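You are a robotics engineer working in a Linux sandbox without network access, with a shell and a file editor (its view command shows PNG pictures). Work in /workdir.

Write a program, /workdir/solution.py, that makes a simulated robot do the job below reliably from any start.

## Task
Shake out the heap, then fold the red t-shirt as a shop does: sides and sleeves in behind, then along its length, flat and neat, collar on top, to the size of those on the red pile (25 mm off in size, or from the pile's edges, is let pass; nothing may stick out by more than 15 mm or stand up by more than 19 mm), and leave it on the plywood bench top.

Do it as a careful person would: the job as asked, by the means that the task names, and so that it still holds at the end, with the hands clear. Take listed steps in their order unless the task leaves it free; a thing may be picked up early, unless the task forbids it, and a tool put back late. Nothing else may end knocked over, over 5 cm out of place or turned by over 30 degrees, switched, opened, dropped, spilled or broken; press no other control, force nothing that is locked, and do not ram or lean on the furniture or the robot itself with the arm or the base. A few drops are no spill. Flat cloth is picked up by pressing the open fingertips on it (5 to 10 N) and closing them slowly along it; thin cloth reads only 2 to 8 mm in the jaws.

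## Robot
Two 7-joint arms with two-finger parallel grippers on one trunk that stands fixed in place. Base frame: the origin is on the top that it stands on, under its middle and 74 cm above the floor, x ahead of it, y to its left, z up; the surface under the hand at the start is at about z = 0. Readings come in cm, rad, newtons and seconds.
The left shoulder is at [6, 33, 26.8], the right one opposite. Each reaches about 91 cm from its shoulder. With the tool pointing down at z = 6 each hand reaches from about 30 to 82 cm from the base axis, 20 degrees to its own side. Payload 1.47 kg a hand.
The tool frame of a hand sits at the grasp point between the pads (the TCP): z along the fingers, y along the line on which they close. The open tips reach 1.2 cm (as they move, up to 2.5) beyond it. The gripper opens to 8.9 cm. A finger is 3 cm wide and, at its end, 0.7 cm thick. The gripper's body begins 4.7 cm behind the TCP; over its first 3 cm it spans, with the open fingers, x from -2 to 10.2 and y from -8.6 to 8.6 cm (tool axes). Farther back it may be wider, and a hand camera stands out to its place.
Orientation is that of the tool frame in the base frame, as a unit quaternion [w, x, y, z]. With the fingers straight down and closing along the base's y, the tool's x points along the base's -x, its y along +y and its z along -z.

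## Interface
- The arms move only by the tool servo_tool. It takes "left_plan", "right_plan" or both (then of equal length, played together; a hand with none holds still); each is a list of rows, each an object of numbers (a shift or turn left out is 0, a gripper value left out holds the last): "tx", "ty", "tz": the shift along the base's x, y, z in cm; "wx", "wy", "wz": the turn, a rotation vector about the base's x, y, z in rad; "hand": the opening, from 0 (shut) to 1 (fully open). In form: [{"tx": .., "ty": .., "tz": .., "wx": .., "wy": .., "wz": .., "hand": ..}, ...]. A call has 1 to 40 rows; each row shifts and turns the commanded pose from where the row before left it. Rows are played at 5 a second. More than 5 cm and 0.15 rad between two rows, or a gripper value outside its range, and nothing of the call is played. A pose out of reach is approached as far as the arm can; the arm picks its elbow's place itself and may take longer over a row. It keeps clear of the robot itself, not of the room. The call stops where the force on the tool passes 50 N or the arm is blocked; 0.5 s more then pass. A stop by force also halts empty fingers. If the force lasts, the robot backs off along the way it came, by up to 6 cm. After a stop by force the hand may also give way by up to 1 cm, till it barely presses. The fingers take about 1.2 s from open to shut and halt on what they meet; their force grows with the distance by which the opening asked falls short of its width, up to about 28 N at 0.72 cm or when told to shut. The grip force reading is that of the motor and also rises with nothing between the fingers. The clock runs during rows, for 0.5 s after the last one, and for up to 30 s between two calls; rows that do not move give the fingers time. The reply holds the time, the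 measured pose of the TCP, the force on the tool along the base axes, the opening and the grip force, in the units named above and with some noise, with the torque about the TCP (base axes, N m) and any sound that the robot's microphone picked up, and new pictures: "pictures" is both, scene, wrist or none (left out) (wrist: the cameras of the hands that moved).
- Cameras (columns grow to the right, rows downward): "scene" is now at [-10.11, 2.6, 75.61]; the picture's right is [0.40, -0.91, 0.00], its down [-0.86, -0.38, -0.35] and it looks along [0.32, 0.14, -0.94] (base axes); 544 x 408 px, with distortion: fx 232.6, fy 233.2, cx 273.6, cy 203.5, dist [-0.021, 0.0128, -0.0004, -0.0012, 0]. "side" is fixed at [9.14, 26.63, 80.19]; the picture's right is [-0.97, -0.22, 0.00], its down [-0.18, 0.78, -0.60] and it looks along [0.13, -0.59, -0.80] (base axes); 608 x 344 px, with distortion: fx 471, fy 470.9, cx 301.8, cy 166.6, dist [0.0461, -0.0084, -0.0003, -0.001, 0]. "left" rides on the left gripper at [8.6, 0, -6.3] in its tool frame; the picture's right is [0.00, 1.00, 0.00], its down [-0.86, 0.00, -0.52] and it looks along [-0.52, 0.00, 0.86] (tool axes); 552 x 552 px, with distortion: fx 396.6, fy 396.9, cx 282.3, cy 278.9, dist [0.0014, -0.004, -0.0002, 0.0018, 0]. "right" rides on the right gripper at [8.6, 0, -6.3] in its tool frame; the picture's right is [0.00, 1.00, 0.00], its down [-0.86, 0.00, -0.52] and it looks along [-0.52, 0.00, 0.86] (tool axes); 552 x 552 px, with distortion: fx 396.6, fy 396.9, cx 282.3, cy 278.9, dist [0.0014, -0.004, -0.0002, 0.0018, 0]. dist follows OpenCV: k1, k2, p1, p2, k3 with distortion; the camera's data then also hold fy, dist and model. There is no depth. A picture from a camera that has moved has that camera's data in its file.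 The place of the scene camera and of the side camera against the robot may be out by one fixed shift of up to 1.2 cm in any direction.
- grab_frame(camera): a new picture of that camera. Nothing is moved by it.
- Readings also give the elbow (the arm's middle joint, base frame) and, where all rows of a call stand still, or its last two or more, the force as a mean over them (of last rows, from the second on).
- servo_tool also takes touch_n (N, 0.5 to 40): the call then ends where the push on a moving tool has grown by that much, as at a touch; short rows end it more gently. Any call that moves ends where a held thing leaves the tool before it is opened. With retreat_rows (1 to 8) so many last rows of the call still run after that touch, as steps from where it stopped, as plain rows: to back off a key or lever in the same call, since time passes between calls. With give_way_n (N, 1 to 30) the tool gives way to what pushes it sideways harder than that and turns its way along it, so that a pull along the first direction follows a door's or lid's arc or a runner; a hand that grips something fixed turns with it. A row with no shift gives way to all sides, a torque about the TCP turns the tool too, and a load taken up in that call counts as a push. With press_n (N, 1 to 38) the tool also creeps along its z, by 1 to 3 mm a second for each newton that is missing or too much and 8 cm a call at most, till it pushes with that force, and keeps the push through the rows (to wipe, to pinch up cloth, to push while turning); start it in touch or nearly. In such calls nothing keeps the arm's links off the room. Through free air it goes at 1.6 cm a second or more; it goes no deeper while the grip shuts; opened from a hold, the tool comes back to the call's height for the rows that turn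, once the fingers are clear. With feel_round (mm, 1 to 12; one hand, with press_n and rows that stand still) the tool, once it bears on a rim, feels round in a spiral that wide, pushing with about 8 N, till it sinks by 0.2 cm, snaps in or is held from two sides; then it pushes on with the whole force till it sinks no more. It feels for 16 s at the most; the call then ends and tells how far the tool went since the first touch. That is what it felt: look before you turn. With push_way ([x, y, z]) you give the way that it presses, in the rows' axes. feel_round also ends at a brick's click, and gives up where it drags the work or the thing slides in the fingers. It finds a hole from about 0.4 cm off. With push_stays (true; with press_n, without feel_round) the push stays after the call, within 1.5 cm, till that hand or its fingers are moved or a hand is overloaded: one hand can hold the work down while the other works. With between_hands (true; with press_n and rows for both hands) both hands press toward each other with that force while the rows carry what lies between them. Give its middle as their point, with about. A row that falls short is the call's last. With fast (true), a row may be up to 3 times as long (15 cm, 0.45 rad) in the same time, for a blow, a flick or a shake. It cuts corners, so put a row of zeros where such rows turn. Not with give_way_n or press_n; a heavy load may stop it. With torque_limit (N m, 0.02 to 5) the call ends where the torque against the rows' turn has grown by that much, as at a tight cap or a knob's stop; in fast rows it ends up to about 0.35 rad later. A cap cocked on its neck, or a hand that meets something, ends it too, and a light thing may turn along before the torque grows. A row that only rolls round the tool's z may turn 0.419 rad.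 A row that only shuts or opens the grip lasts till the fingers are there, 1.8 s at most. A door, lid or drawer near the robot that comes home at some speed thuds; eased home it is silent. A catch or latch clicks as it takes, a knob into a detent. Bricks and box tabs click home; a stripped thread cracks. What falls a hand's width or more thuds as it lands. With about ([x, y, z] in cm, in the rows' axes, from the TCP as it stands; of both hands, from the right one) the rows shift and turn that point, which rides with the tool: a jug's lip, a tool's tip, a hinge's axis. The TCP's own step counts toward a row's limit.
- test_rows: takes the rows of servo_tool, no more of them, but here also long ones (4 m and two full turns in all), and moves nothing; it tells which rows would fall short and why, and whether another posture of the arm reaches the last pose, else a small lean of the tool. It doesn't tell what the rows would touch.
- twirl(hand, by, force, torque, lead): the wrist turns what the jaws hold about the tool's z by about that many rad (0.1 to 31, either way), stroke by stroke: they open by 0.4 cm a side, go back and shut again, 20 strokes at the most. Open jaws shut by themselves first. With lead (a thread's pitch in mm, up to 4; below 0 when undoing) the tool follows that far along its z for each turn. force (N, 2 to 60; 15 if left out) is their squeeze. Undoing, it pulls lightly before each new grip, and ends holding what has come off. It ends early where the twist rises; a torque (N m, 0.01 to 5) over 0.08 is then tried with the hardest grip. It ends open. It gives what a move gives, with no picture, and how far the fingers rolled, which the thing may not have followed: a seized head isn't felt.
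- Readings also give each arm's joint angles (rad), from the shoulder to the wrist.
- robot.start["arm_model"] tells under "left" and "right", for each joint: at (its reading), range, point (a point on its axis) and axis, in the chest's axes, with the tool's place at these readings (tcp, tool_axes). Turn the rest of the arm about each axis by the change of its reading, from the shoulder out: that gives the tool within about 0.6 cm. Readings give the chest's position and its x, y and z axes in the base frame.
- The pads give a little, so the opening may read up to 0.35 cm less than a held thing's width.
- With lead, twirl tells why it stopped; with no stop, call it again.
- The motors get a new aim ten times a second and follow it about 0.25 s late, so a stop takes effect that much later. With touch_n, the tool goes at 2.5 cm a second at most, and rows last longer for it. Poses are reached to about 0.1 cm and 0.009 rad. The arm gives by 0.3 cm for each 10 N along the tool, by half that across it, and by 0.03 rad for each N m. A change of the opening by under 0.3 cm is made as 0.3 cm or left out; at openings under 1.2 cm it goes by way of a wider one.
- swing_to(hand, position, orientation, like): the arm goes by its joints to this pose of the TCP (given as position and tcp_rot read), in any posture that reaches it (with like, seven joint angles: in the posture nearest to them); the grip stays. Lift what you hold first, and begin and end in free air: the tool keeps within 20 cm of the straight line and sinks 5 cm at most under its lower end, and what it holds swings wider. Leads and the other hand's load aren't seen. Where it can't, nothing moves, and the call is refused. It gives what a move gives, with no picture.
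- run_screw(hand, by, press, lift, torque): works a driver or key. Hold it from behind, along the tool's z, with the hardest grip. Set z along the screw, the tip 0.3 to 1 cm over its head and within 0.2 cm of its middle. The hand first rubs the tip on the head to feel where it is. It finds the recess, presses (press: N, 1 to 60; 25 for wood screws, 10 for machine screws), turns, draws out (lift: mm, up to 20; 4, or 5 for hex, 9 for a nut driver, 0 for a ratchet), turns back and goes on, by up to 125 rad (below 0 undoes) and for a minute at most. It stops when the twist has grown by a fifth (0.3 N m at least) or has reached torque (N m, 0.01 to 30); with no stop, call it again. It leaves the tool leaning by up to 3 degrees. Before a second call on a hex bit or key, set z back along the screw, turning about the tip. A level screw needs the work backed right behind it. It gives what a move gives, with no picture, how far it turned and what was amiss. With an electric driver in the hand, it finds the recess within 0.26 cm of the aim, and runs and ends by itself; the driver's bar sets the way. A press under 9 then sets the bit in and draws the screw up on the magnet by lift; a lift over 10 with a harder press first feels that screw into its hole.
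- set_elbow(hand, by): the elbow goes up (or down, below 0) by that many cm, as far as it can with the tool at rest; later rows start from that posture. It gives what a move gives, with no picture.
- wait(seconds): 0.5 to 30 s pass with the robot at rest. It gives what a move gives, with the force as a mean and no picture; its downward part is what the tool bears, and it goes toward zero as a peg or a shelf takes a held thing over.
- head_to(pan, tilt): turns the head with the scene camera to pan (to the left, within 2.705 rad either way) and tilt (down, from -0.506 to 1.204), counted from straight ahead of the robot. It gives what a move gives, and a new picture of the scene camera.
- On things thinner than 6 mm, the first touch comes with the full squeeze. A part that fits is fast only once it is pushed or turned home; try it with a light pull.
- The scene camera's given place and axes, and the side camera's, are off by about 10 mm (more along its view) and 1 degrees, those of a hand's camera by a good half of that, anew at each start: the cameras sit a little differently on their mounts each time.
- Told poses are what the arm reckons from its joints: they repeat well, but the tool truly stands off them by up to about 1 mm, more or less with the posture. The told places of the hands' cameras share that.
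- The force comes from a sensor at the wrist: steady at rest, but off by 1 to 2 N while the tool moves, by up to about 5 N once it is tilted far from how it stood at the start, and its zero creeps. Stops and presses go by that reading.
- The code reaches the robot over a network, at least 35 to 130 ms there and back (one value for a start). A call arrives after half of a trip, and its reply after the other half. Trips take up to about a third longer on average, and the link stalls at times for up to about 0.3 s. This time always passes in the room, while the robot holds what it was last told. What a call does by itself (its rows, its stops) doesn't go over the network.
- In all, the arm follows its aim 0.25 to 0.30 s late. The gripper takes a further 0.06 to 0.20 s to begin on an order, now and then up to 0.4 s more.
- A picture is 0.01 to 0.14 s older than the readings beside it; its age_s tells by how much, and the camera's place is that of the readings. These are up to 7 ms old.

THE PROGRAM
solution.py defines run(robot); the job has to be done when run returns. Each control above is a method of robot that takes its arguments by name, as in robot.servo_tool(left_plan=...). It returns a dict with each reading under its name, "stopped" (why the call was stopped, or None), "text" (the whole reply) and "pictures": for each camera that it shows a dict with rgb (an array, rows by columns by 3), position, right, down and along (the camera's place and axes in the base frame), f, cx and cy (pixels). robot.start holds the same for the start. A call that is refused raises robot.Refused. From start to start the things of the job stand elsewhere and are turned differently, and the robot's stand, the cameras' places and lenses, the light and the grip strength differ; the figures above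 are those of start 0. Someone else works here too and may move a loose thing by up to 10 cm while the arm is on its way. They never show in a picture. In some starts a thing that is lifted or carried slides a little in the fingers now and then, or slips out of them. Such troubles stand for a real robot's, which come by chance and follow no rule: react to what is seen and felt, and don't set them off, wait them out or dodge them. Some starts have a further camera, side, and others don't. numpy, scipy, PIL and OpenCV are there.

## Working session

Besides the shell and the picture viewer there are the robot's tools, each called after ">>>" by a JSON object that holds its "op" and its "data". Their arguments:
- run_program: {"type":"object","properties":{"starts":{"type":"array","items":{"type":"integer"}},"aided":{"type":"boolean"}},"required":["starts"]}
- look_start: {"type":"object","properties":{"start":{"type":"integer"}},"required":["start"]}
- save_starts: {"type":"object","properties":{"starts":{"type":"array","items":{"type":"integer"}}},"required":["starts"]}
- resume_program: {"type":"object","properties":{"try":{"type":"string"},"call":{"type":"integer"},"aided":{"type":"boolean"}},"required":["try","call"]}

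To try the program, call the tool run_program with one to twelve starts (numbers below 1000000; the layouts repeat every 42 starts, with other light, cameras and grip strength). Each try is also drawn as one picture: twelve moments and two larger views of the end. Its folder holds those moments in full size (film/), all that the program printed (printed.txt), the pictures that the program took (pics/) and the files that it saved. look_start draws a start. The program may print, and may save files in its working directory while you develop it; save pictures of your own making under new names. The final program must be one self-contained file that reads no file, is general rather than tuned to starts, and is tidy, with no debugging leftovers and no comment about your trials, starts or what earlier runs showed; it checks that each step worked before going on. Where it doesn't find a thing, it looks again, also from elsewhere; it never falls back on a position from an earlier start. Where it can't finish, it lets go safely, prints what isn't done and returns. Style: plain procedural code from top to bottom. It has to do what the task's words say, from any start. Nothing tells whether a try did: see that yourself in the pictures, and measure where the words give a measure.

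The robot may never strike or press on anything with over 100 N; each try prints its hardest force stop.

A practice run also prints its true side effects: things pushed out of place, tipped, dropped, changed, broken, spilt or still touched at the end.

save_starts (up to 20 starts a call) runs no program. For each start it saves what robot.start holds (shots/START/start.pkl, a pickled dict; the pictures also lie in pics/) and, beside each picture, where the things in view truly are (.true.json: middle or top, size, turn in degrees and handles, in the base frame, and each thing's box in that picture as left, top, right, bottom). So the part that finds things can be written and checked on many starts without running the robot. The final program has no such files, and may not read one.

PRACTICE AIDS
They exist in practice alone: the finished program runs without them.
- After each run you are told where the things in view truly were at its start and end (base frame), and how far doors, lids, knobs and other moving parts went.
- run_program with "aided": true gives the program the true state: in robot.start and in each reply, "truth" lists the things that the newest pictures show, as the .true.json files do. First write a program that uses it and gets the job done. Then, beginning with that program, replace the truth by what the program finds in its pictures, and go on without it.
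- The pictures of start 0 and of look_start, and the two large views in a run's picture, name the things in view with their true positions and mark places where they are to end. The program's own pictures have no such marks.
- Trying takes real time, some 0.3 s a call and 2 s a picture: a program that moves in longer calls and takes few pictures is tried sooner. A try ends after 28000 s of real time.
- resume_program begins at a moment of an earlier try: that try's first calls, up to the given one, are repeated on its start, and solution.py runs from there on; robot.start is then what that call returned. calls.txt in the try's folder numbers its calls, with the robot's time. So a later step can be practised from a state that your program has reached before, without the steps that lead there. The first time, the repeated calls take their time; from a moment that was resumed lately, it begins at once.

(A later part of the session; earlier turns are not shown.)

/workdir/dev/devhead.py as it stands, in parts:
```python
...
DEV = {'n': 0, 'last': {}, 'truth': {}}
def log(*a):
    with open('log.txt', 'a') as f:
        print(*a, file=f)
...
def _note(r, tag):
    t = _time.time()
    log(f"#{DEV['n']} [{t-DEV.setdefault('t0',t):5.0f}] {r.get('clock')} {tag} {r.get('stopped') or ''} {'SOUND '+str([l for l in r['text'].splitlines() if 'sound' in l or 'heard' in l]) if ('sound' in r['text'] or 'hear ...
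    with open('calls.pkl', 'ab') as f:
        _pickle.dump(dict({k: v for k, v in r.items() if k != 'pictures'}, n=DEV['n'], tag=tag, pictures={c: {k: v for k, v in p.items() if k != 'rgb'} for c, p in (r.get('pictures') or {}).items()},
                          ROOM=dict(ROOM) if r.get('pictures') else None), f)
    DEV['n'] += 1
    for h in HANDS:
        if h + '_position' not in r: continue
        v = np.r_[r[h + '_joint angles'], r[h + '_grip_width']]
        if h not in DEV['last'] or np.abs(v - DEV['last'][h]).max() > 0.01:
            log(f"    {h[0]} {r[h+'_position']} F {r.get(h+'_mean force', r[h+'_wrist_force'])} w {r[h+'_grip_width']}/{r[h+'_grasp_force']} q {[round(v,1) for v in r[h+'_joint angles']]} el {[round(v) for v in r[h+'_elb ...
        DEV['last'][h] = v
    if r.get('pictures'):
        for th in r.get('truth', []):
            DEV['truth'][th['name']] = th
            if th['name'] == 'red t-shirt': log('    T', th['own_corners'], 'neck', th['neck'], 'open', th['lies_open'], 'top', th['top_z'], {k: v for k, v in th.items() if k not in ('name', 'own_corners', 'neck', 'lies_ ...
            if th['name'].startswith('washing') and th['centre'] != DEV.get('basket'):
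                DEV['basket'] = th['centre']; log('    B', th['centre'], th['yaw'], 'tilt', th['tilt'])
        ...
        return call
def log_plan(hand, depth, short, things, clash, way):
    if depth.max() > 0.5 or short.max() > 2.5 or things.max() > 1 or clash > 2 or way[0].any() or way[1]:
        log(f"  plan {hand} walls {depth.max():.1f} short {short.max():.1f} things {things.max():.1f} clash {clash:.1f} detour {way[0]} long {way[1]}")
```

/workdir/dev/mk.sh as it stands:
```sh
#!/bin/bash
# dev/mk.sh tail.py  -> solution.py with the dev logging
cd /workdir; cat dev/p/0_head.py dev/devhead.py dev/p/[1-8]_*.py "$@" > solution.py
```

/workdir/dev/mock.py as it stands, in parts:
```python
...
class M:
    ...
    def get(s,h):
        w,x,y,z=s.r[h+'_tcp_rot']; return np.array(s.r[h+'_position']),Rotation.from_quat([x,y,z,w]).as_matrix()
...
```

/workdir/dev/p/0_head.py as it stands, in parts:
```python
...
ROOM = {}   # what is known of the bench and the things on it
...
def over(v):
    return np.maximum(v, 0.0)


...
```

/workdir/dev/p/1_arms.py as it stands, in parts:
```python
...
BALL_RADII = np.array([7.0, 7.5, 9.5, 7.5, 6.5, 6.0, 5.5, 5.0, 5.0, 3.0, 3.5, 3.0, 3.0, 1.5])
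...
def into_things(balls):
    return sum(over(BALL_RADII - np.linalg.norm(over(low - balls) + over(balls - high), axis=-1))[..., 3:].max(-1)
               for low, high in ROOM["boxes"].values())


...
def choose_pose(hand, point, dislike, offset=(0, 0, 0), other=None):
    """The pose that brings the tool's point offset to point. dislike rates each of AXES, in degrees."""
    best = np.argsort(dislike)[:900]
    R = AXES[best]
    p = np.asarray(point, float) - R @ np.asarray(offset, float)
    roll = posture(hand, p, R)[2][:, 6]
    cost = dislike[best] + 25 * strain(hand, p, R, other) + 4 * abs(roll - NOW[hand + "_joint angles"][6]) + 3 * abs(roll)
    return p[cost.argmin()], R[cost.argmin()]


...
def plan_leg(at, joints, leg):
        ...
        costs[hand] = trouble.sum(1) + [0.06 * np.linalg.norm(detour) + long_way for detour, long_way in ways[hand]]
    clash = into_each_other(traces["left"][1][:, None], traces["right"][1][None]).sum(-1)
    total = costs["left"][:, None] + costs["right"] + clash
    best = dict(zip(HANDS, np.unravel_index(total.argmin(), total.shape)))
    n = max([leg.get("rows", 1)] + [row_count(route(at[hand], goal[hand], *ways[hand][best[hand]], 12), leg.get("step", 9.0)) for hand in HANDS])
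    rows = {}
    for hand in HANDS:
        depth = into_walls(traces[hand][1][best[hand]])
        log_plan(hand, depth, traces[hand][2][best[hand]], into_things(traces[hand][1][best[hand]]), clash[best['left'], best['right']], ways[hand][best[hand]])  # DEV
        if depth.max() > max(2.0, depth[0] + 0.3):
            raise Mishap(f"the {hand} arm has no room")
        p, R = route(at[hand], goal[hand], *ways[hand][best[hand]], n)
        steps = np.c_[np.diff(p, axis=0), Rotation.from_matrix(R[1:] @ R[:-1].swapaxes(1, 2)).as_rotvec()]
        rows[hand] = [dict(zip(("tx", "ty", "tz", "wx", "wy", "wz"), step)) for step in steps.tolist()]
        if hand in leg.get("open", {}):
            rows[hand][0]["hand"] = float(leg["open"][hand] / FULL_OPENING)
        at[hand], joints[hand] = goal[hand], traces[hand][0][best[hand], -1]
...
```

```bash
    along = strip["axis"] * np.sign(strip["axis"][1] * ROOM["way"])
    across = np.cross(UP, along * ROOM["way"])
    top = (shirt @ along).max()
    grips = {}
    for hand, side in ((ROOM["collar_hand"], 1), (ROOM["hem_hand"], -1)):
        lane = shirt[abs((shirt - strip["middle"]) @ across - side * (strip["width"] / 2 - DEV['var']['inset'])) < 0.7]
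        grips[hand] = lane[(lane @ along).argmax()] - 2.5 * along, along
    pinch(robot, grips, 6.5)
    arm = ROOM["size"][0] - (top - np.mean([tips(hand) @ along for hand in HANDS]))
    middle = np.array([min(strip["middle"][0], ROOM["far"] - 3.0 - strip["width"] / 2), ROOM["last_fold"], 0.0])
    apart = np.linalg.norm(tips("left") - tips("right"))
    places = {ROOM["collar_hand"]: middle - apart / 2 * AHEAD, ROOM["hem_hand"]: middle + apart / 2 * AHEAD}
    along = ROOM["way"] * LEFT
    log('  strip', strip['length'], strip['width'], 'arm', arm, 'apart', apart)  # DEV
    over_pile = ROOM["way"] * ROOM["last_fold"] + arm > (ROOM["way"] * ROOM["free"]).max()
    high = 19.0 if over_pile else 6.0
    drawn = {hand: places[hand] + along * np.sqrt(arm ** 2 - 0.6 * high ** 2) + high * UP for hand in HANDS}
    starts = holding_poses(drawn, dict.fromkeys(HANDS, -UP))
    move(robot, dict({hand: shifted(hand, (high - 3) * UP) for hand in HANDS}, step=4.9), dict(starts, step=4.9), pictures=DEV.get('pics', 'none'))
    peak = max(DEV['var']['peak'], high - 4)
    ways = {hand: [places[hand] + t * arm * along + (2.0 + h * peak) * UP for t, h in ((0.7, 0.9), (0.4, 1), (0.1, 1), (-0.2, 1), (-0.5, 0.9), (-0.75, 0.65), (-0.92, 0.3), (-1, 0))] for hand in HANDS}
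    ends = holding_poses({hand: ways[hand][-1] for hand in HANDS}, dict.fromkeys(HANDS, 0.5 * along - UP))
    move(robot, *glide(starts, ways, ends, 6.0), pictures=DEV.get('pics', 'none'))
EOF
cat > dev/x_full.py <<'EOF'


def nearest_corner(hand):
    c = np.array(truth()['own_corners']); d = np.linalg.norm(c - tips(hand), axis=1)
    log('  grip', hand, 'corner', d.argmin(), d)
    return d.argmin(), d.min()

def run(robot):
    robot = Logged(robot)
    NOW.update(robot.start)
    rng = np.random.default_rng(int(robot.start['pictures']['scene']['rgb'].sum()))
    DEV['var'] = dict(jaws=int(rng.integers(3)), lean=float(rng.choice([0, 0.6])), inset=float(rng.choice([2.5, 5.0])), peak=float(rng.choice([6, 12, 20])))
    log(DEV['var'])
    ROOM.update(arms=robot.start["arm_model"], rounds=0, low=np.array([-20., -60, -0.5]), high=np.array([66., 51, 200]), boxes={'pole': (np.array([-12., -4, 0]), np.array([6., 4, 80]))})
    unwind(robot)
    survey(robot)
    plan_work()
    basket, pile = ROOM['basket'], ROOM['pile']
    parked = carry_basket(robot, basket['middle'], basket['axis'], at_height(pile['middle'], pile['top'] + 1.0))
    set_box('basket', basket['corners'] + (parked - basket['middle'])[:2], parked[2] + basket['top'])
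    find_basket(robot, parked)
    NOW.update(robot.head_to(pan=np.radians(0.4 * ROOM['middle']), tilt=0.8))
    del ROOM['boxes']['heap']
    DEV['pics'] = 'both'
    hem, collar = ROOM['hem_hand'], ROOM['collar_hand']
    hold, newest, span, t0 = 'any', None, 0, NOW['clock']
    while NOW['clock'] < t0 + 150:
        held = [hand for hand in HANDS if holds(hand)]
        log('STATE', NOW['clock'], held, hold)
        try:
            if not held:
                first = release() if min(tips(hand)[2] for hand in HANDS) < 12 else []
                pick_up(robot, shirt_in(look_down(robot, 0.5 * ROOM['middle'], HANDS, first)))
            elif len(held) == 1:
                hold = 'any'
                newest = catch_lowest(robot, held[0])
                span = np.linalg.norm(tips('left') - tips('right'))
                log('  span', span)
                hold = 'ends' if span > 60 else 'any'
            elif hold == 'any':
                raise_level(robot, min(span - 4, 46), 66)
                move(robot, *let_go(OTHER[newest]), pictures='scene')
                nearest_corner(newest)
            elif hold == 'ends':
                hold = 'any'
                raise_level(robot, span - 5, 58)
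                span = shake(robot)
                k, d = nearest_corner(hem), nearest_corner(collar)
                if span < 62: continue
                in_hem_hand = k[0] < 2
                y = lay_across(robot, span, 44)
                newest = collar
                take_near_corner(robot, collar, y, [-1, 0.45 * (SIDE[hem] if in_hem_hand else SIDE[collar]), 0])
                hold, span = 'side' if in_hem_hand else 'sleeves', 46
            elif hold == 'sleeves':
                hold = 'any'
                raise_level(robot, 44, 60)
                span = shake(robot)
                nearest_corner(hem), nearest_corner(collar)
                y = lay_across(robot, span, 49)
                newest = hem
                take_near_corner(robot, hem, y, [-1, 0.9 * SIDE[collar], 0])
                hold, span = 'side', 46
            elif hold == 'side':
                hold = 'any'
                raise_level(robot, 41, 70)
                span = shake(robot)
                k, d = nearest_corner(hem), nearest_corner(collar)
                if not 42 < span < 55: continue
                lay_and_fold(robot, span)
                shirt = shirt_in(look_down(robot, ROOM['middle'], HANDS, release()))
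                fold_near_side(robot, shirt)
                shirt = shirt_in(look_down(robot, ROOM['middle'], HANDS, release()))
                fold_length(robot, shirt)
                look_down(robot, ROOM['last_fold'] - ROOM['way'] * 18, HANDS, release())
                robot.grab_frame(camera='scene')
                return
        except Mishap as mishap:
            log('MISHAP', mishap)
            move(robot, dict({hand: shifted(hand, max(0, 8 - tips(hand)[2]) * UP) for hand in HANDS}, step=4.0), pictures='scene')
EOF
cat > dev/patch_full.py <<'EOF'
exec(open('/workdir/dev/patch_survey.py').read())
def find_basket(robot,near):
    look_closely(robot,near,near[2]); return near,_b['axis']
_S={'tip':iter([45,20,19,19,19,19,19]),'n':0}
_cl=catch_lowest
def catch_lowest(robot,holder):
    _S['z']=next(_S['tip']); return _cl(robot,holder)
def lowest_ray(picture,near):
    _S['n']+=1; o=np.array([[-10,0,75],[60,30,30],[30,-30,30]][_S['n']%3],float)
    return o,unit(np.array([37,0.4*ROOM['middle'],_S['z']])-o)
def _poly(P):
    g=grid(np.arange(0,90,.25),np.arange(-100,100,.25),0.7); m=np.zeros(g.shape[:2],np.uint8)
    cv2.fillPoly(m,[np.array([[(y+100)*4,x*4] for x,y in P],np.int32)],1); return g[m>0]
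def shirt_in(pictures):
    c=sys._getframe(1); w,m,f=ROOM['way'],ROOM['middle'],ROOM['side_fold']
    if c.f_code.co_name=='take_near_corner':
        y=c.f_locals['y']
        return _poly([(62,y-35),(62,y+35),(32,y+14*w),(24,y-10*w)]) if abs(c.f_locals['way'][1])<0.6 else _poly([(62,y-30),(62,y+30),(22,y+22),(22,y-22)])
    k=_S['k']=_S.get('k',-1)+1
    if k==0:
        h=np.array(ROBOT.th['red t-shirt']['centre']); return _poly([(h[0]+12*np.cos(a),h[1]+12*np.sin(a)) for a in np.arange(0,6.2,.7)])
    U=lambda u:m+w*(u-31)
    if k==1: return _poly([(f,U(0)),(f,U(60)),(f-23,U(62)),(f-35,U(57)),(f-46,U(50)),(f-41,U(36)),(f-36,U(38)),(f-36,U(0))])
    return _poly([(f,U(0)),(f,U(60)),(f-6,U(62)),(f-22,U(62)),(f-28,U(60)),(f-28,U(0))])
def nearest_corner(hand): return (0 if (hand==ROOM['hem_hand'])==(os.environ.get('SW','0')=='0') else 2),0
_st=M.servo_tool
def _servo(s,**k):
    if k.get('touch_n')==3.0:
        for h in HANDS: k[h+'_plan']=k[h+'_plan'][:8]
    return _st(s,**k)
M.servo_tool=_servo
for h in HANDS: ROBOT.r[h+'_grasp_force']=0
_lc=look_closely
def look_closely(*a):
    r=_lc(*a)
    for h in HANDS: ROBOT.r[h+'_grasp_force']=NOW[h+'_grasp_force']=0
    return r
EOF
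dev/mk.sh dev/x_full.py; for s in 1 17 5 23 11; do echo "== $s"; timeout 120 python3 dev/mock.py $s /workdir/dev/patch_full.py 2>&1 | tail -3; grep -E '!!|plan|MISHAP|work|^#' /tmp/mock/log.txt | grep -A1 -E '!!|plan|MISHAP|work' | grep -v '^--' | cut -c1-200| head -50; grep '^#' /tmp/mock/log.txt | tail -1; done
```

```text
== 1
  File "<string>", line 947, in run
  File "<string>", line 7, in catch_lowest
StopIteration
  plan right walls 0.0 short 0.3 things 0.0 clash 0.0 detour [6. 0. 0.] long 0
#7 [    0] 16.2 7rows look_closely<look_closely<survey  
  plan right walls 0.0 short 0.2 things 0.0 clash 0.0 detour [6. 0. 0.] long 0
#9 [    1] 19.6 7rows look_closely<look_closely<survey  
  work {'free': array([-49.4,  40. ]), 'way': 1, 'size': (np.float64(37.99999492990091), np.float64(28.599997903015627)), 'middle': np.float64(-8.0), 'side_fold': 65.0, 'last_fold': 0.0} [-49.4  13.4]
#11 [    1] 23.4 9rows carry_basket  
  plan right walls 0.0 short 37.8 things 0.0 clash 0.0 detour [6. 0. 0.] long 0
  plan right walls 0.0 short 37.9 things 0.0 clash 0.0 detour [0. 0. 0.] long 0
  !! {'right short': (30.5, 11)} of 14
#24 [    2] 53.7 14rows catch_lowest<catch_lowest  
  plan right walls 0.0 short 50.4 things 0.0 clash 0.0 detour [0. 0. 0.] long 0
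  plan right walls 0.0 short 50.4 things 0.0 clash 0.0 detour [0. 0. 0.] long 0
#25 [    2] 55.3 5rows catch_lowest<catch_lowest  
  plan right walls 0.0 short 50.3 things 0.0 clash 0.0 detour [0. 0. 0.] long 0
  plan right walls 0.0 short 50.4 things 0.0 clash 0.0 detour [0. 0. 0.] long 0
#26 [    2] 56.5 3rows catch_lowest<catch_lowest  
  plan right walls 0.0 short 50.3 things 0.0 clash 0.0 detour [0. 0. 0.] long 0
  plan right walls 0.0 short 50.3 things 0.0 clash 0.0 detour [0. 0. 0.] long 0
  plan right walls 0.0 short 46.9 things 0.0 clash 0.0 detour [0. 0. 0.] long 0
#27 [    2] 57.9 4rows catch_lowest<catch_lowest  
  plan right walls 0.0 short 47.5 things 0.0 clash 0.0 detour [0. 0. 0.] long 0
  !! {'right short': (20.6, 0)} of 5
#28 [    2] 59.5 5rows raise_level  
  plan right walls 0.0 short 14.2 things 0.0 clash 0.0 detour [0. 0. 0.] long 0
  !! {'right short': (9.3, 0)} of 3
#29 [    2] 60.7 3rows   
  plan right walls 0.0 short 32.6 things 0.0 clash 0.0 detour [ 0.  0. 10.] long 0
  plan left walls 0.0 short 34.9 things 0.0 clash 0.0 detour [ 4. 10.  0.] long 0
  plan right walls 0.0 short 34.2 things 0.0 clash 0.0 detour [0. 0. 0.] long 0
  plan left walls 0.0 short 40.5 things 0.0 clash 0.0 detour [0. 0. 0.] long 0
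  plan right walls 0.0 short 34.6 things 0.0 clash 0.0 detour [0. 0. 0.] long 0
  !! {'right short': (1.6, 2), 'left short': (18.8, 14)} of 16
#30 [    3] 64.5 16rows catch_lowest<catch_lowest  
  plan left walls 0.0 short 39.6 things 0.0 clash 0.0 detour [0. 0. 0.] long 0
  plan left walls 0.0 short 38.2 things 0.0 clash 0.0 detour [0. 0. 0.] long 0
#31 [    3] 66.3 6rows catch_lowest<catch_lowest  
  plan left walls 0.0 short 38.7 things 0.0 clash 0.0 detour [0. 0. 0.] long 0
  plan left walls 0.0 short 39.6 things 0.0 clash 0.0 detour [0. 0. 0.] long 0
#32 [    3] 67.5 3rows catch_lowest<catch_lowest  
  plan left walls 0.0 short 28.6 things 0.0 clash 0.0 detour [0. 0. 0.] long 0
  plan left walls 0.0 short 37.3 things 0.0 clash 0.0 detour [0. 0. 0.] long 0
  plan left walls 0.0 short 34.7 things 0.0 clash 0.0 detour [0. 0. 0.] long 0
#33 [    3] 68.9 4rows catch_lowest<catch_lowest  
  plan left walls 0.0 short 36.1 things 0.0 clash 0.0 detour [0. 0. 0.] long 0
  !! {'left short': (10.0, 0)} of 7
#34 [    3] 70.9 7rows raise_level  
  plan left walls 3.7 short 0.9 things 0.0 clash 0.0 detour [0. 0. 0.] long 0
MISHAP the left arm has no room
#37 [    3] 75.5 1rows   
  plan right walls 0.0 short 42.2 things 0.0 clash 0.0 detour [-7.  0.  0.] long 0
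#89 [    7] 158.7 3rows   
== 17
  File "<string>", line 947, in run
  File "<string>", line 7, in catch_lowest
StopIteration
  plan right walls 0.0 short 0.3 things 0.0 clash 0.0 detour [6. 0. 0.] long 0
#9 [    1] 19.6 8rows look_closely<look_closely<survey  
  work {'free': array([-36.3,  40. ]), 'way': 1, 'size': (np.float64(37.99999768770437), np.float64(28.60000982854444)), 'middle': np.float64(-5.252166748046875), 'side_fold': 60.0, 'last_fold': np.fl
#11 [    1] 23.2 8rows carry_basket  
  plan right walls 0.0 short 0.7 things 0.0 clash 0.0 detour [13.  0.  0.] long 0
#22 [    2] 47.5 12rows pinch<pick_up  
  plan right walls 0.0 short 47.6 things 0.0 clash 0.0 detour [0. 0. 0.] long 0
  plan right walls 0.0 short 44.7 things 0.0 clash 0.0 detour [0. 0. 0.] long 0
  !! {'right short': (29.8, 10)} of 13
#24 [    2] 52.9 13rows catch_lowest<catch_lowest  
  plan right walls 0.0 short 50.3 things 0.0 clash 0.0 detour [0. 0. 0.] long 0
  plan right walls 0.0 short 43.0 things 0.0 clash 0.0 detour [0. 0. 0.] long 0
#25 [    2] 54.5 5rows catch_lowest<catch_lowest  
  plan right walls 0.0 short 50.3 things 0.0 clash 0.0 detour [0. 0. 0.] long 0
  plan right walls 0.0 short 43.0 things 0.0 clash 0.0 detour [0. 0. 0.] long 0
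#26 [    2] 55.7 3rows catch_lowest<catch_lowest  
  plan right walls 0.0 short 50.3 things 0.0 clash 0.0 detour [0. 0. 0.] long 0
  plan right walls 0.0 short 50.1 things 0.0 clash 0.0 detour [0. 0. 0.] long 0
  plan right walls 0.0 short 45.4 things 0.0 clash 0.0 detour [0. 0. 0.] long 0
#27 [    2] 57.1 4rows catch_lowest<catch_lowest  
  plan right walls 0.0 short 47.5 things 0.0 clash 0.0 detour [0. 0. 0.] long 0
  !! {'right short': (21.8, 0)} of 5
#28 [    2] 58.7 5rows raise_level  
  plan left walls 0.0 short 33.3 things 0.0 clash 0.0 detour [ 4. 10.  0.] long 0
  plan left walls 0.0 short 31.2 things 0.0 clash 0.0 detour [0. 0. 0.] long 0
  !! {'left short': (19.7, 9)} of 12
#30 [    2] 62.9 12rows catch_lowest<catch_lowest  
  plan left walls 0.0 short 36.8 things 0.0 clash 0.0 detour [0. 0. 0.] long 0
  plan left walls 0.0 short 36.8 things 0.0 clash 0.0 detour [0. 0. 0.] long 0
#31 [    2] 64.7 6rows catch_lowest<catch_lowest  
  plan left walls 0.0 short 36.8 things 0.0 clash 0.0 detour [0. 0. 0.] long 0
  plan left walls 0.0 short 36.8 things 0.0 clash 0.0 detour [0. 0. 0.] long 0
#32 [    3] 65.9 3rows catch_lowest<catch_lowest  
  plan left walls 0.0 short 36.8 things 0.0 clash 0.0 detour [0. 0. 0.] long 0
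  plan left walls 0.0 short 36.8 things 0.0 clash 0.0 detour [0. 0. 0.] long 0
  plan left walls 0.0 short 36.8 things 0.0 clash 0.0 detour [0. 0. 0.] long 0
#33 [    3] 67.3 4rows catch_lowest<catch_lowest  
  plan left walls 0.0 short 35.6 things 0.0 clash 0.0 detour [0. 0. 0.] long 0
  !! {'left short': (13.6, 0)} of 7
#34 [    3] 69.3 7rows raise_level  
  plan left walls 3.5 short 0.9 things 0.0 clash 0.0 detour [0. 0. 0.] long 0
MISHAP the left arm has no room
#37 [    3] 73.9 1rows   
  plan right walls 0.0 short 26.2 things 0.0 clash 0.0 detour [  4. -10.   0.] long 0
  plan right walls 0.0 short 33.6 things 0.0 clash 0.0 detour [0. 0. 0.] long 0
  !! {'right short': (15.9, 9)} of 12
#40 [    3] 79.1 12rows catch_lowest<catch_lowest  
  plan right walls 0.0 short 50.0 things 5.3 clash 0.0 detour [0. 0. 0.] long 0
  plan right walls 0.0 short 43.0 things 0.0 clash 0.0 detour [0. 0. 0.] long 0
#41 [    3] 80.9 6rows catch_lowest<catch_lowest  
#80 [    6] 140.9 1rows   
== 5
  File "<string>", line 947, in run
  File "<string>", line 7, in catch_lowest
StopIteration
  work {'free': array([-75. ,   7.7]), 'way': 1, 'size': (np.float64(37.999996948242185), np.float64(28.599998474121094)), 'middle': np.float64(-23.299999237060547), 'side_fold': 60.5, 'last_fold': np
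#11 [    1] 22.2 9rows carry_basket  
  plan right walls 0.0 short 32.4 things 0.0 clash 0.0 detour [6. 0. 0.] long 0
  plan right walls 0.0 short 44.4 things 0.0 clash 0.0 detour [0. 0. 0.] long 0
  !! {'right short': (28.9, 11)} of 14
#24 [    2] 50.3 14rows catch_lowest<catch_lowest  
  plan right walls 0.0 short 29.8 things 0.0 clash 0.0 detour [0. 0. 0.] long 0
  plan right walls 0.0 short 25.9 things 0.0 clash 0.0 detour [0. 0. 0.] long 0
#25 [    2] 52.3 7rows catch_lowest<catch_lowest  
  plan right walls 0.0 short 29.0 things 0.0 clash 0.0 detour [0. 0. 0.] long 0
  plan right walls 0.0 short 24.3 things 0.0 clash 0.0 detour [0. 0. 0.] long 0
#26 [    2] 53.5 3rows catch_lowest<catch_lowest  
  plan right walls 0.0 short 21.9 things 0.0 clash 0.0 detour [0. 0. 0.] long 0
  plan right walls 0.0 short 29.0 things 0.0 clash 0.0 detour [0. 0. 0.] long 0
  plan right walls 0.0 short 28.4 things 0.0 clash 0.0 detour [0. 0. 0.] long 0
#27 [    2] 54.9 4rows catch_lowest<catch_lowest  
  plan right walls 0.0 short 30.3 things 0.0 clash 0.0 detour [0. 0. 0.] long 0
  !! {'right short': (11.1, 0)} of 5
#28 [    2] 56.5 5rows raise_level  
  plan left walls 0.0 short 39.4 things 0.0 clash 0.0 detour [0. 0. 0.] long 0
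  plan left walls 0.0 short 39.6 things 0.0 clash 0.0 detour [0. 0. 0.] long 0
  !! {'left short': (23.0, 8)} of 9
#30 [    2] 60.1 9rows catch_lowest<catch_lowest  
  plan left walls 0.0 short 48.0 things 0.0 clash 0.0 detour [0. 0. 0.] long 0
  plan left walls 0.0 short 48.0 things 0.0 clash 0.0 detour [0. 0. 0.] long 0
#31 [    2] 61.7 5rows catch_lowest<catch_lowest  
  plan left walls 0.0 short 48.0 things 0.0 clash 0.0 detour [0. 0. 0.] long 0
  plan left walls 0.0 short 48.0 things 0.0 clash 0.0 detour [0. 0. 0.] long 0
#32 [    2] 62.9 3rows catch_lowest<catch_lowest  
  plan left walls 0.0 short 47.7 things 0.0 clash 0.0 detour [0. 0. 0.] long 0
  plan left walls 0.0 short 48.0 things 0.0 clash 0.0 detour [0. 0. 0.] long 0
  plan left walls 0.0 short 48.0 things 0.0 clash 0.0 detour [0. 0. 0.] long 0
#33 [    2] 64.3 4rows catch_lowest<catch_lowest  
  plan left walls 0.0 short 44.8 things 0.0 clash 0.0 detour [0. 0. 0.] long 0
  !! {'left short': (38.2, 7)} of 8
#34 [    3] 66.5 8rows raise_level  
  plan left walls 0.0 short 38.5 things 0.0 clash 0.0 detour [0. 0. 0.] long 0
  plan right walls 0.0 short 16.5 things 0.0 clash 0.0 detour [0. 0. 0.] long 0
  !! {'left short': (37.6, 0)} of 8
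#35 [    3] 68.7 22rows shake  
  plan left walls 0.0 short 35.6 things 0.0 clash 0.0 detour [0. 0. 0.] long 0
  plan right walls 0.0 short 9.4 things 0.0 clash 0.0 detour [0. 0. 0.] long 0
  plan left walls 0.0 short 30.9 things 0.0 clash 0.0 detour [0. 0. 0.] long 0
  plan left walls 0.0 short 37.1 things 0.0 clash 0.0 detour [0. 0. 0.] long 0
  plan right walls 0.0 short 7.2 things 0.0 clash 0.0 detour [0. 0. 0.] long 0
  plan left walls 0.0 short 32.8 things 0.0 clash 0.0 detour [0. 0. 0.] long 0
  plan left walls 0.0 short 32.8 things 0.0 clash 0.0 detour [0. 0. 0.] long 0
  !! {'left short': (50.3, 0)} of 5
#36 [    3] 70.3 5rows shake  
  plan left walls 0.0 short 35.2 things 2.6 clash 0.0 detour [0. 0. 0.] long 0
#52 [    4] 99.3 1rows   
== 23
  File "<string>", line 305, in move
  File "<string>", line 285, in plan_leg
Mishap: the left arm has no room
  work {'free': array([-85. ,  -1.1]), 'way': 1, 'size': (np.float64(38.00000059011767), np.float64(28.599995201536842)), 'middle': np.float64(-32.117581367492676), 'side_fold': 60.5, 'last_fold': np.
#11 [    1] 21.6 7rows carry_basket  
  plan right walls 0.0 short 4.2 things 0.0 clash 0.0 detour [0. 0. 0.] long 0
  plan right walls 0.0 short 0.1 things 1.9 clash 0.0 detour [0. 0. 0.] long 0
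  plan right walls 0.0 short 0.2 things 3.5 clash 0.0 detour [0. 0. 0.] long 0
  plan right walls 0.0 short 0.1 things 5.0 clash 0.0 detour [0. 0. 0.] long 0
  plan right walls 0.0 short 0.2 things 6.6 clash 0.0 detour [0. 0. 0.] long 0
  plan right walls 0.0 short 0.2 things 7.5 clash 0.0 detour [0. 0. 0.] long 0
  plan right walls 0.0 short 0.1 things 7.5 clash 0.0 detour [0. 0. 0.] long 0
  plan right walls 0.0 short 0.1 things 7.5 clash 0.0 detour [0. 0. 0.] long 0
  plan right walls 0.0 short 0.0 things 7.5 clash 0.0 detour [0. 0. 0.] long 0
#14 [    1] 30.2 20rows carry_basket  
  plan right walls 0.0 short 0.1 things 7.5 clash 0.0 detour [0. 0. 0.] long 0
#15 [    1] 32.8 10rows carry_basket  
  plan right walls 0.0 short 0.0 things 7.5 clash 0.0 detour [0. 0. 0.] long 0
  plan right walls 0.0 short 0.3 things 7.5 clash 0.0 detour [0. 0. 0.] long 0
#16 [    1] 34.6 6rows carry_basket  
  plan right walls 0.0 short 0.3 things 4.3 clash 0.0 detour [13.  0.  0.] long 0
#17 [    1] 37.0 9rows look_closely<look_closely<find_basket  
  plan right walls 0.0 short 44.9 things 0.0 clash 0.0 detour [-7.  0.  0.] long 0
  plan right walls 0.0 short 35.3 things 0.0 clash 0.0 detour [0. 0. 0.] long 0
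  !! {'right short': (17.0, 13)} of 14
#24 [    2] 50.7 14rows catch_lowest<catch_lowest  
  plan right walls 0.0 short 57.1 things 0.0 clash 0.0 detour [0. 0. 0.] long 0
  plan right walls 0.0 short 56.7 things 0.0 clash 0.0 detour [0. 0. 0.] long 0
#25 [    2] 52.7 7rows catch_lowest<catch_lowest  
  plan right walls 0.0 short 57.1 things 0.0 clash 0.0 detour [0. 0. 0.] long 0
  plan right walls 0.0 short 56.7 things 0.0 clash 0.0 detour [0. 0. 0.] long 0
#26 [    2] 53.9 3rows catch_lowest<catch_lowest  
  plan right walls 0.0 short 24.6 things 0.0 clash 0.0 detour [0. 0. 0.] long 0
  plan right walls 0.0 short 57.1 things 0.0 clash 0.0 detour [0. 0. 0.] long 0
  plan right walls 0.0 short 56.7 things 0.0 clash 0.0 detour [0. 0. 0.] long 0
#27 [    2] 55.3 4rows catch_lowest<catch_lowest  
  plan right walls 0.0 short 46.8 things 0.0 clash 0.0 detour [0. 0. 0.] long 0
  !! {'right short': (15.0, 0)} of 5
#28 [    2] 56.9 5rows raise_level  
  plan right walls 0.0 short 8.9 things 0.0 clash 0.0 detour [0. 0. 0.] long 0
  !! {'right short': (3.8, 0)} of 3
#29 [    2] 58.1 3rows   
  plan right walls 0.0 short 24.9 things 0.0 clash 0.0 detour [ 0.  0. 10.] long 0
  plan left walls 0.0 short 35.8 things 0.0 clash 0.0 detour [ 4. 10.  0.] long 0
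  plan left walls 0.0 short 25.7 things 0.0 clash 0.0 detour [0. 0. 0.] long 0
  !! {'right short': (1.2, 2), 'left short': (23.0, 15)} of 16
#30 [    2] 61.9 16rows catch_lowest<catch_lowest  
  plan left walls 0.0 short 46.2 things 0.0 clash 0.0 detour [0. 0. 0.] long 0
  plan left walls 0.0 short 46.2 things 0.0 clash 0.0 detour [0. 0. 0.] long 0
#31 [    2] 63.5 5rows catch_lowest<catch_lowest  
  plan left walls 0.0 short 46.2 things 0.0 clash 0.0 detour [0. 0. 0.] long 0
  plan left walls 0.0 short 46.2 things 0.0 clash 0.0 detour [0. 0. 0.] long 0
#32 [    2] 64.7 3rows catch_lowest<catch_lowest  
#63 [    5] 123.3 1rows   
== 11
  File "<string>", line 947, in run
  File "<string>", line 7, in catch_lowest
StopIteration
  plan left walls 0.0 short 0.3 things 0.0 clash 0.0 detour [6. 0. 0.] long 0
#7 [    0] 16.2 7rows look_closely<look_closely<survey  
  work {'free': array([-45. ,  42.4]), 'way': -1, 'size': (np.float64(37.99999778700291), np.float64(28.59999409354629)), 'middle': np.float64(8.0), 'side_fold': 60.5, 'last_fold': -0.0} [-4.2 42.4]
#11 [    1] 22.8 9rows carry_basket  
  plan left walls 0.0 short 0.2 things 3.2 clash 0.0 detour [0. 0. 0.] long 0
#12 [    1] 26.0 13rows carry_basket  
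  plan left walls 0.0 short 0.0 things 3.2 clash 0.0 detour [0. 0. 0.] long 0
#13 [    1] 26.8 1rows carry_basket  
  plan left walls 0.0 short 0.4 things 1.0 clash 0.0 detour [0. 0. 0.] long 0
#14 [    1] 31.6 21rows carry_basket  
  plan left walls 0.0 short 36.5 things 0.0 clash 0.0 detour [ 4. 10.  0.] long 0
  plan left walls 0.0 short 38.6 things 0.0 clash 0.0 detour [0. 0. 0.] long 0
  !! {'left short': (16.8, 12)} of 15
#24 [    2] 51.9 15rows catch_lowest<catch_lowest  
  plan left walls 0.0 short 70.2 things 6.5 clash 0.0 detour [0. 0. 0.] long 0
  plan left walls 0.0 short 29.1 things 0.0 clash 0.0 detour [0. 0. 0.] long 0
#25 [    2] 53.7 6rows catch_lowest<catch_lowest  
  plan left walls 0.0 short 70.2 things 6.5 clash 0.0 detour [0. 0. 0.] long 0
  plan left walls 0.0 short 22.9 things 0.0 clash 0.0 detour [0. 0. 0.] long 0
#26 [    2] 54.9 3rows catch_lowest<catch_lowest  
  plan left walls 0.0 short 70.2 things 6.5 clash 0.0 detour [0. 0. 0.] long 0
  plan left walls 0.0 short 22.5 things 0.0 clash 0.0 detour [0. 0. 0.] long 0
  plan left walls 0.0 short 23.6 things 0.0 clash 0.0 detour [0. 0. 0.] long 0
#27 [    2] 56.3 4rows catch_lowest<catch_lowest  
  plan left walls 0.0 short 52.6 things 1.6 clash 0.0 detour [0. 0. 0.] long 0
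  !! {'left short': (11.5, 0)} of 5
#28 [    2] 57.9 5rows raise_level  
  plan right walls 0.0 short 44.6 things 0.0 clash 0.0 detour [0. 0. 0.] long 0
  plan right walls 0.0 short 20.9 things 0.0 clash 0.0 detour [0. 0. 0.] long 0
  !! {'right short': (17.6, 7)} of 9
#30 [    2] 61.5 9rows catch_lowest<catch_lowest  
  plan right walls 0.0 short 39.5 things 0.0 clash 0.0 detour [0. 0. 0.] long 0
  plan right walls 0.0 short 38.7 things 0.0 clash 0.0 detour [0. 0. 0.] long 0
#31 [    2] 63.3 6rows catch_lowest<catch_lowest  
  plan right walls 0.0 short 39.5 things 0.0 clash 0.0 detour [0. 0. 0.] long 0
  plan right walls 0.0 short 38.7 things 0.0 clash 0.0 detour [0. 0. 0.] long 0
#32 [    2] 64.5 3rows catch_lowest<catch_lowest  
  plan right walls 0.0 short 35.0 things 0.0 clash 0.0 detour [0. 0. 0.] long 0
  plan right walls 0.0 short 39.5 things 0.0 clash 0.0 detour [0. 0. 0.] long 0
  plan right walls 0.0 short 38.9 things 0.0 clash 0.0 detour [0. 0. 0.] long 0
#33 [    2] 65.9 4rows catch_lowest<catch_lowest  
  plan right walls 0.0 short 35.6 things 0.0 clash 0.0 detour [0. 0. 0.] long 0
  !! {'right short': (31.8, 6)} of 7
#34 [    3] 67.9 7rows raise_level  
  plan right walls 0.0 short 29.6 things 0.0 clash 0.0 detour [0. 0. 0.] long 0
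  !! {'right short': (28.6, 0)} of 8
#35 [    3] 70.1 22rows shake  
  plan right walls 0.0 short 32.9 things 0.0 clash 0.0 detour [0. 0. 0.] long 0
  plan right walls 0.0 short 28.4 things 0.0 clash 0.0 detour [0. 0. 0.] long 0
  plan right walls 0.0 short 32.6 things 0.0 clash 0.0 detour [0. 0. 0.] long 0
#89 [    7] 157.7 3rows   
```

```bash
cd /workdir; python3 - <<'EOF'
p='dev/p/1_arms.py'; s=open(p).read()
s=s.replace("best = np.argsort(dislike)[:900]","best = np.argsort(dislike)[:min(6000, (dislike < dislike.min() + 60).sum())]")
s=s.replace("into_things(traces[hand][1][best[hand]]), clash","traces[hand][1][best[hand]], clash")
open(p,'w').write(s)
p='dev/devhead.py'; s=open(p).read()
a=s.index('def log_plan')
s=s[:a]+'''def log_plan(hand, depth, short, balls, clash, way):
    v = {'walls': (depth.max(), 0.5), 'short': (short.max(), 2.5), 'clash': (clash, 2)}
    for name, (low, high) in ROOM['boxes'].items():
        d = over(BALL_RADII - np.linalg.norm(over(low - balls) + over(balls - high), axis=-1))[..., 3:].max(0)
        v[f'{name}/{d.argmax()+3}'] = d.max(), 1.0
    W = DEV.setdefault('warn', {})
    for k, (x, lim) in v.items():
        if x > lim: W[hand[0] + ' ' + k] = max(round(float(x), 1), W.get(hand[0] + ' ' + k, 0))
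    if way[1]: W[hand[0] + ' long'] = 1
'''
s=s.replace("{r.get('stopped') or ''} {'SOUND","{r.get('stopped') or ''} {'WARN ' + str(DEV['warn']) if DEV.get('warn') else ''} {'SOUND")
s=s.replace("    DEV['n'] += 1\n","    DEV['n'] += 1; DEV['warn'] = {}\n")
open(p,'w').write(s)
EOF
cat > dev/mm.sh <<'EOF'
#!/bin/bash
cd /workdir; for s in "$@"; do echo "== $s"; timeout 200 python3 dev/mock.py $s /workdir/dev/patch_full.py 2>&1 | tail -3; grep -E '!!|WARN|MISHAP' /tmp/mock/log.txt | sed "s/'//g" | cut -c1-170| head -${N:-14}; grep '^#' /tmp/mock/log.txt | tail -1; done
EOF
chmod +x dev/mm.sh; dev/mk.sh dev/x_full.py; dev/mm.sh 1 17 5 23 11
```

```text
== 1
  File "<string>", line 953, in run
  File "<string>", line 7, in catch_lowest
StopIteration
MISHAP the left arm has no room
#37 [    4] 74.9 1rows   WARN {l walls: 3.1} 
MISHAP the left arm has no room
#47 [    6] 90.7 1rows   WARN {l walls: 3.5} 
MISHAP the left arm has no room
#57 [    7] 106.5 1rows   WARN {l walls: 3.6} 
MISHAP the left arm has no room
#67 [    9] 122.3 1rows   WARN {l walls: 2.3, l further/3: 3.9} 
MISHAP the left arm has no room
#77 [   10] 138.1 1rows   WARN {l walls: 2.9, l further/3: 2.5} 
MISHAP the left arm has no room
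#87 [   12] 153.9 1rows   WARN {l walls: 2.6, l further/3: 6.7, r walls: 1.1} 
#89 [   12] 156.1 3rows    
== 17
  File "<string>", line 953, in run
  File "<string>", line 7, in catch_lowest
StopIteration
MISHAP the left arm has no room
#37 [    4] 73.5 1rows   WARN {l walls: 3.0} 
MISHAP the left arm has no room
#47 [    6] 89.3 1rows   WARN {l walls: 3.5} 
MISHAP the left arm has no room
#57 [    7] 105.1 1rows   WARN {l walls: 3.6} 
MISHAP the left arm has no room
#67 [    9] 120.9 1rows   WARN {l walls: 2.4, l further/3: 3.7} 
MISHAP the left arm has no room
#77 [   10] 136.7 1rows   WARN {l walls: 2.9, l further/3: 2.4} 
MISHAP the right arm has no room
#87 [   11] 152.5 1rows   WARN {l walls: 1.1, l further/3: 6.1, r walls: 2.4} 
#89 [   12] 154.7 3rows    
== 5
#35 [    3] 68.5 22rows shake  WARN {r short: 19.6} 
#36 [    3] 70.1 5rows shake  WARN {r short: 8.1} 
#37 [    4] 73.1 12rows lay_across  WARN {r short: 7.1} 
#41 [    5] 83.5 11rows raise_level  WARN {l short: 2.8} 
#43 [    5] 87.3 5rows shake  WARN {l short: 3.3} 
MISHAP the right arm has no room
#44 [    6] 88.1 1rows   WARN {r walls: 4.4, r short: 4.8} 
  !! {right backwall: (0.2, 3)} of 8
#52 [    6] 101.1 22rows shake  WARN {r short: 15.7} 
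  !! {left sidewall: (1.4, 0)} of 5
#53 [    7] 102.7 5rows shake  WARN {l walls: 0.5, r short: 6.8} 
#54 [    7] 105.7 12rows lay_across  WARN {l short: 3.0} 
#58 [    8] 116.1 11rows raise_level  WARN {l short: 6.0} 
#60 [    8] 119.9 5rows shake  WARN {l short: 4.3} 
#101 [   15] 194.5 4rows catch_lowest<catch_lowest   
== 23
#14 [    1] 30.2 20rows carry_basket  WARN {r short: 4.2, r pole/3: 7.5} 
#15 [    1] 32.8 10rows carry_basket  WARN {r pole/3: 7.5} 
#16 [    1] 34.6 6rows carry_basket  WARN {r pole/3: 7.5} 
#17 [    1] 37.0 9rows look_closely<look_closely<find_basket  WARN {r pole/3: 4.3} 
#28 [    2] 56.7 5rows raise_level  WARN {r short: 3.7} 
#34 [    3] 66.9 9rows raise_level  WARN {r short: 2.7} 
#35 [    3] 69.1 22rows shake  WARN {r short: 16.6} 
#36 [    3] 70.7 5rows shake  WARN {r short: 7.9} 
#37 [    3] 73.7 12rows lay_across  WARN {r short: 4.7} 
  !! {left short: (2.2, 10)} of 11
#39 [    3] 79.3 11rows pinch<take_near_corner  WARN {l short: 33.5} 
  !! {left short: (2.2, 7)} of 8
#40 [    3] 81.5 8rows pinch<take_near_corner  WARN {l walls: 1.9, l short: 36.7} 
  !! {left sidewall: (0.4, 9)} of 11
#133 [   19] 190.1 1rows   WARN {'l walls': 33.4, 'l short': 137.0, 'l pole/3': 7.5, 'l basket/3': 2.3, 'l clash': 10.0, 'r short': 29.3, 'r clash': 10.0} 
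== 11
  File "<string>", line 953, in run
  File "<string>", line 7, in catch_lowest
StopIteration
#12 [    1] 26.0 13rows carry_basket  WARN {l heap/10: 3.2} 
#13 [    1] 26.8 1rows carry_basket  WARN {l heap/10: 3.2} 
#14 [    1] 31.6 21rows carry_basket  WARN {l heap/12: 1.0} 
MISHAP the left arm has no room
#37 [    4] 72.3 1rows   WARN {l walls: 2.4} 
MISHAP the right arm has no room
#47 [    5] 88.1 1rows   WARN {l walls: 0.7, r walls: 3.6} 
MISHAP the left arm has no room
#57 [    7] 103.9 1rows   WARN {l walls: 3.0} 
MISHAP the right arm has no room
#67 [    8] 119.7 1rows   WARN {l walls: 1.7, r walls: 2.4} 
MISHAP the left arm has no room
#77 [    9] 135.5 1rows   WARN {l walls: 3.4} 
MISHAP the left arm has no room
#89 [   11] 153.5 3rows    
```

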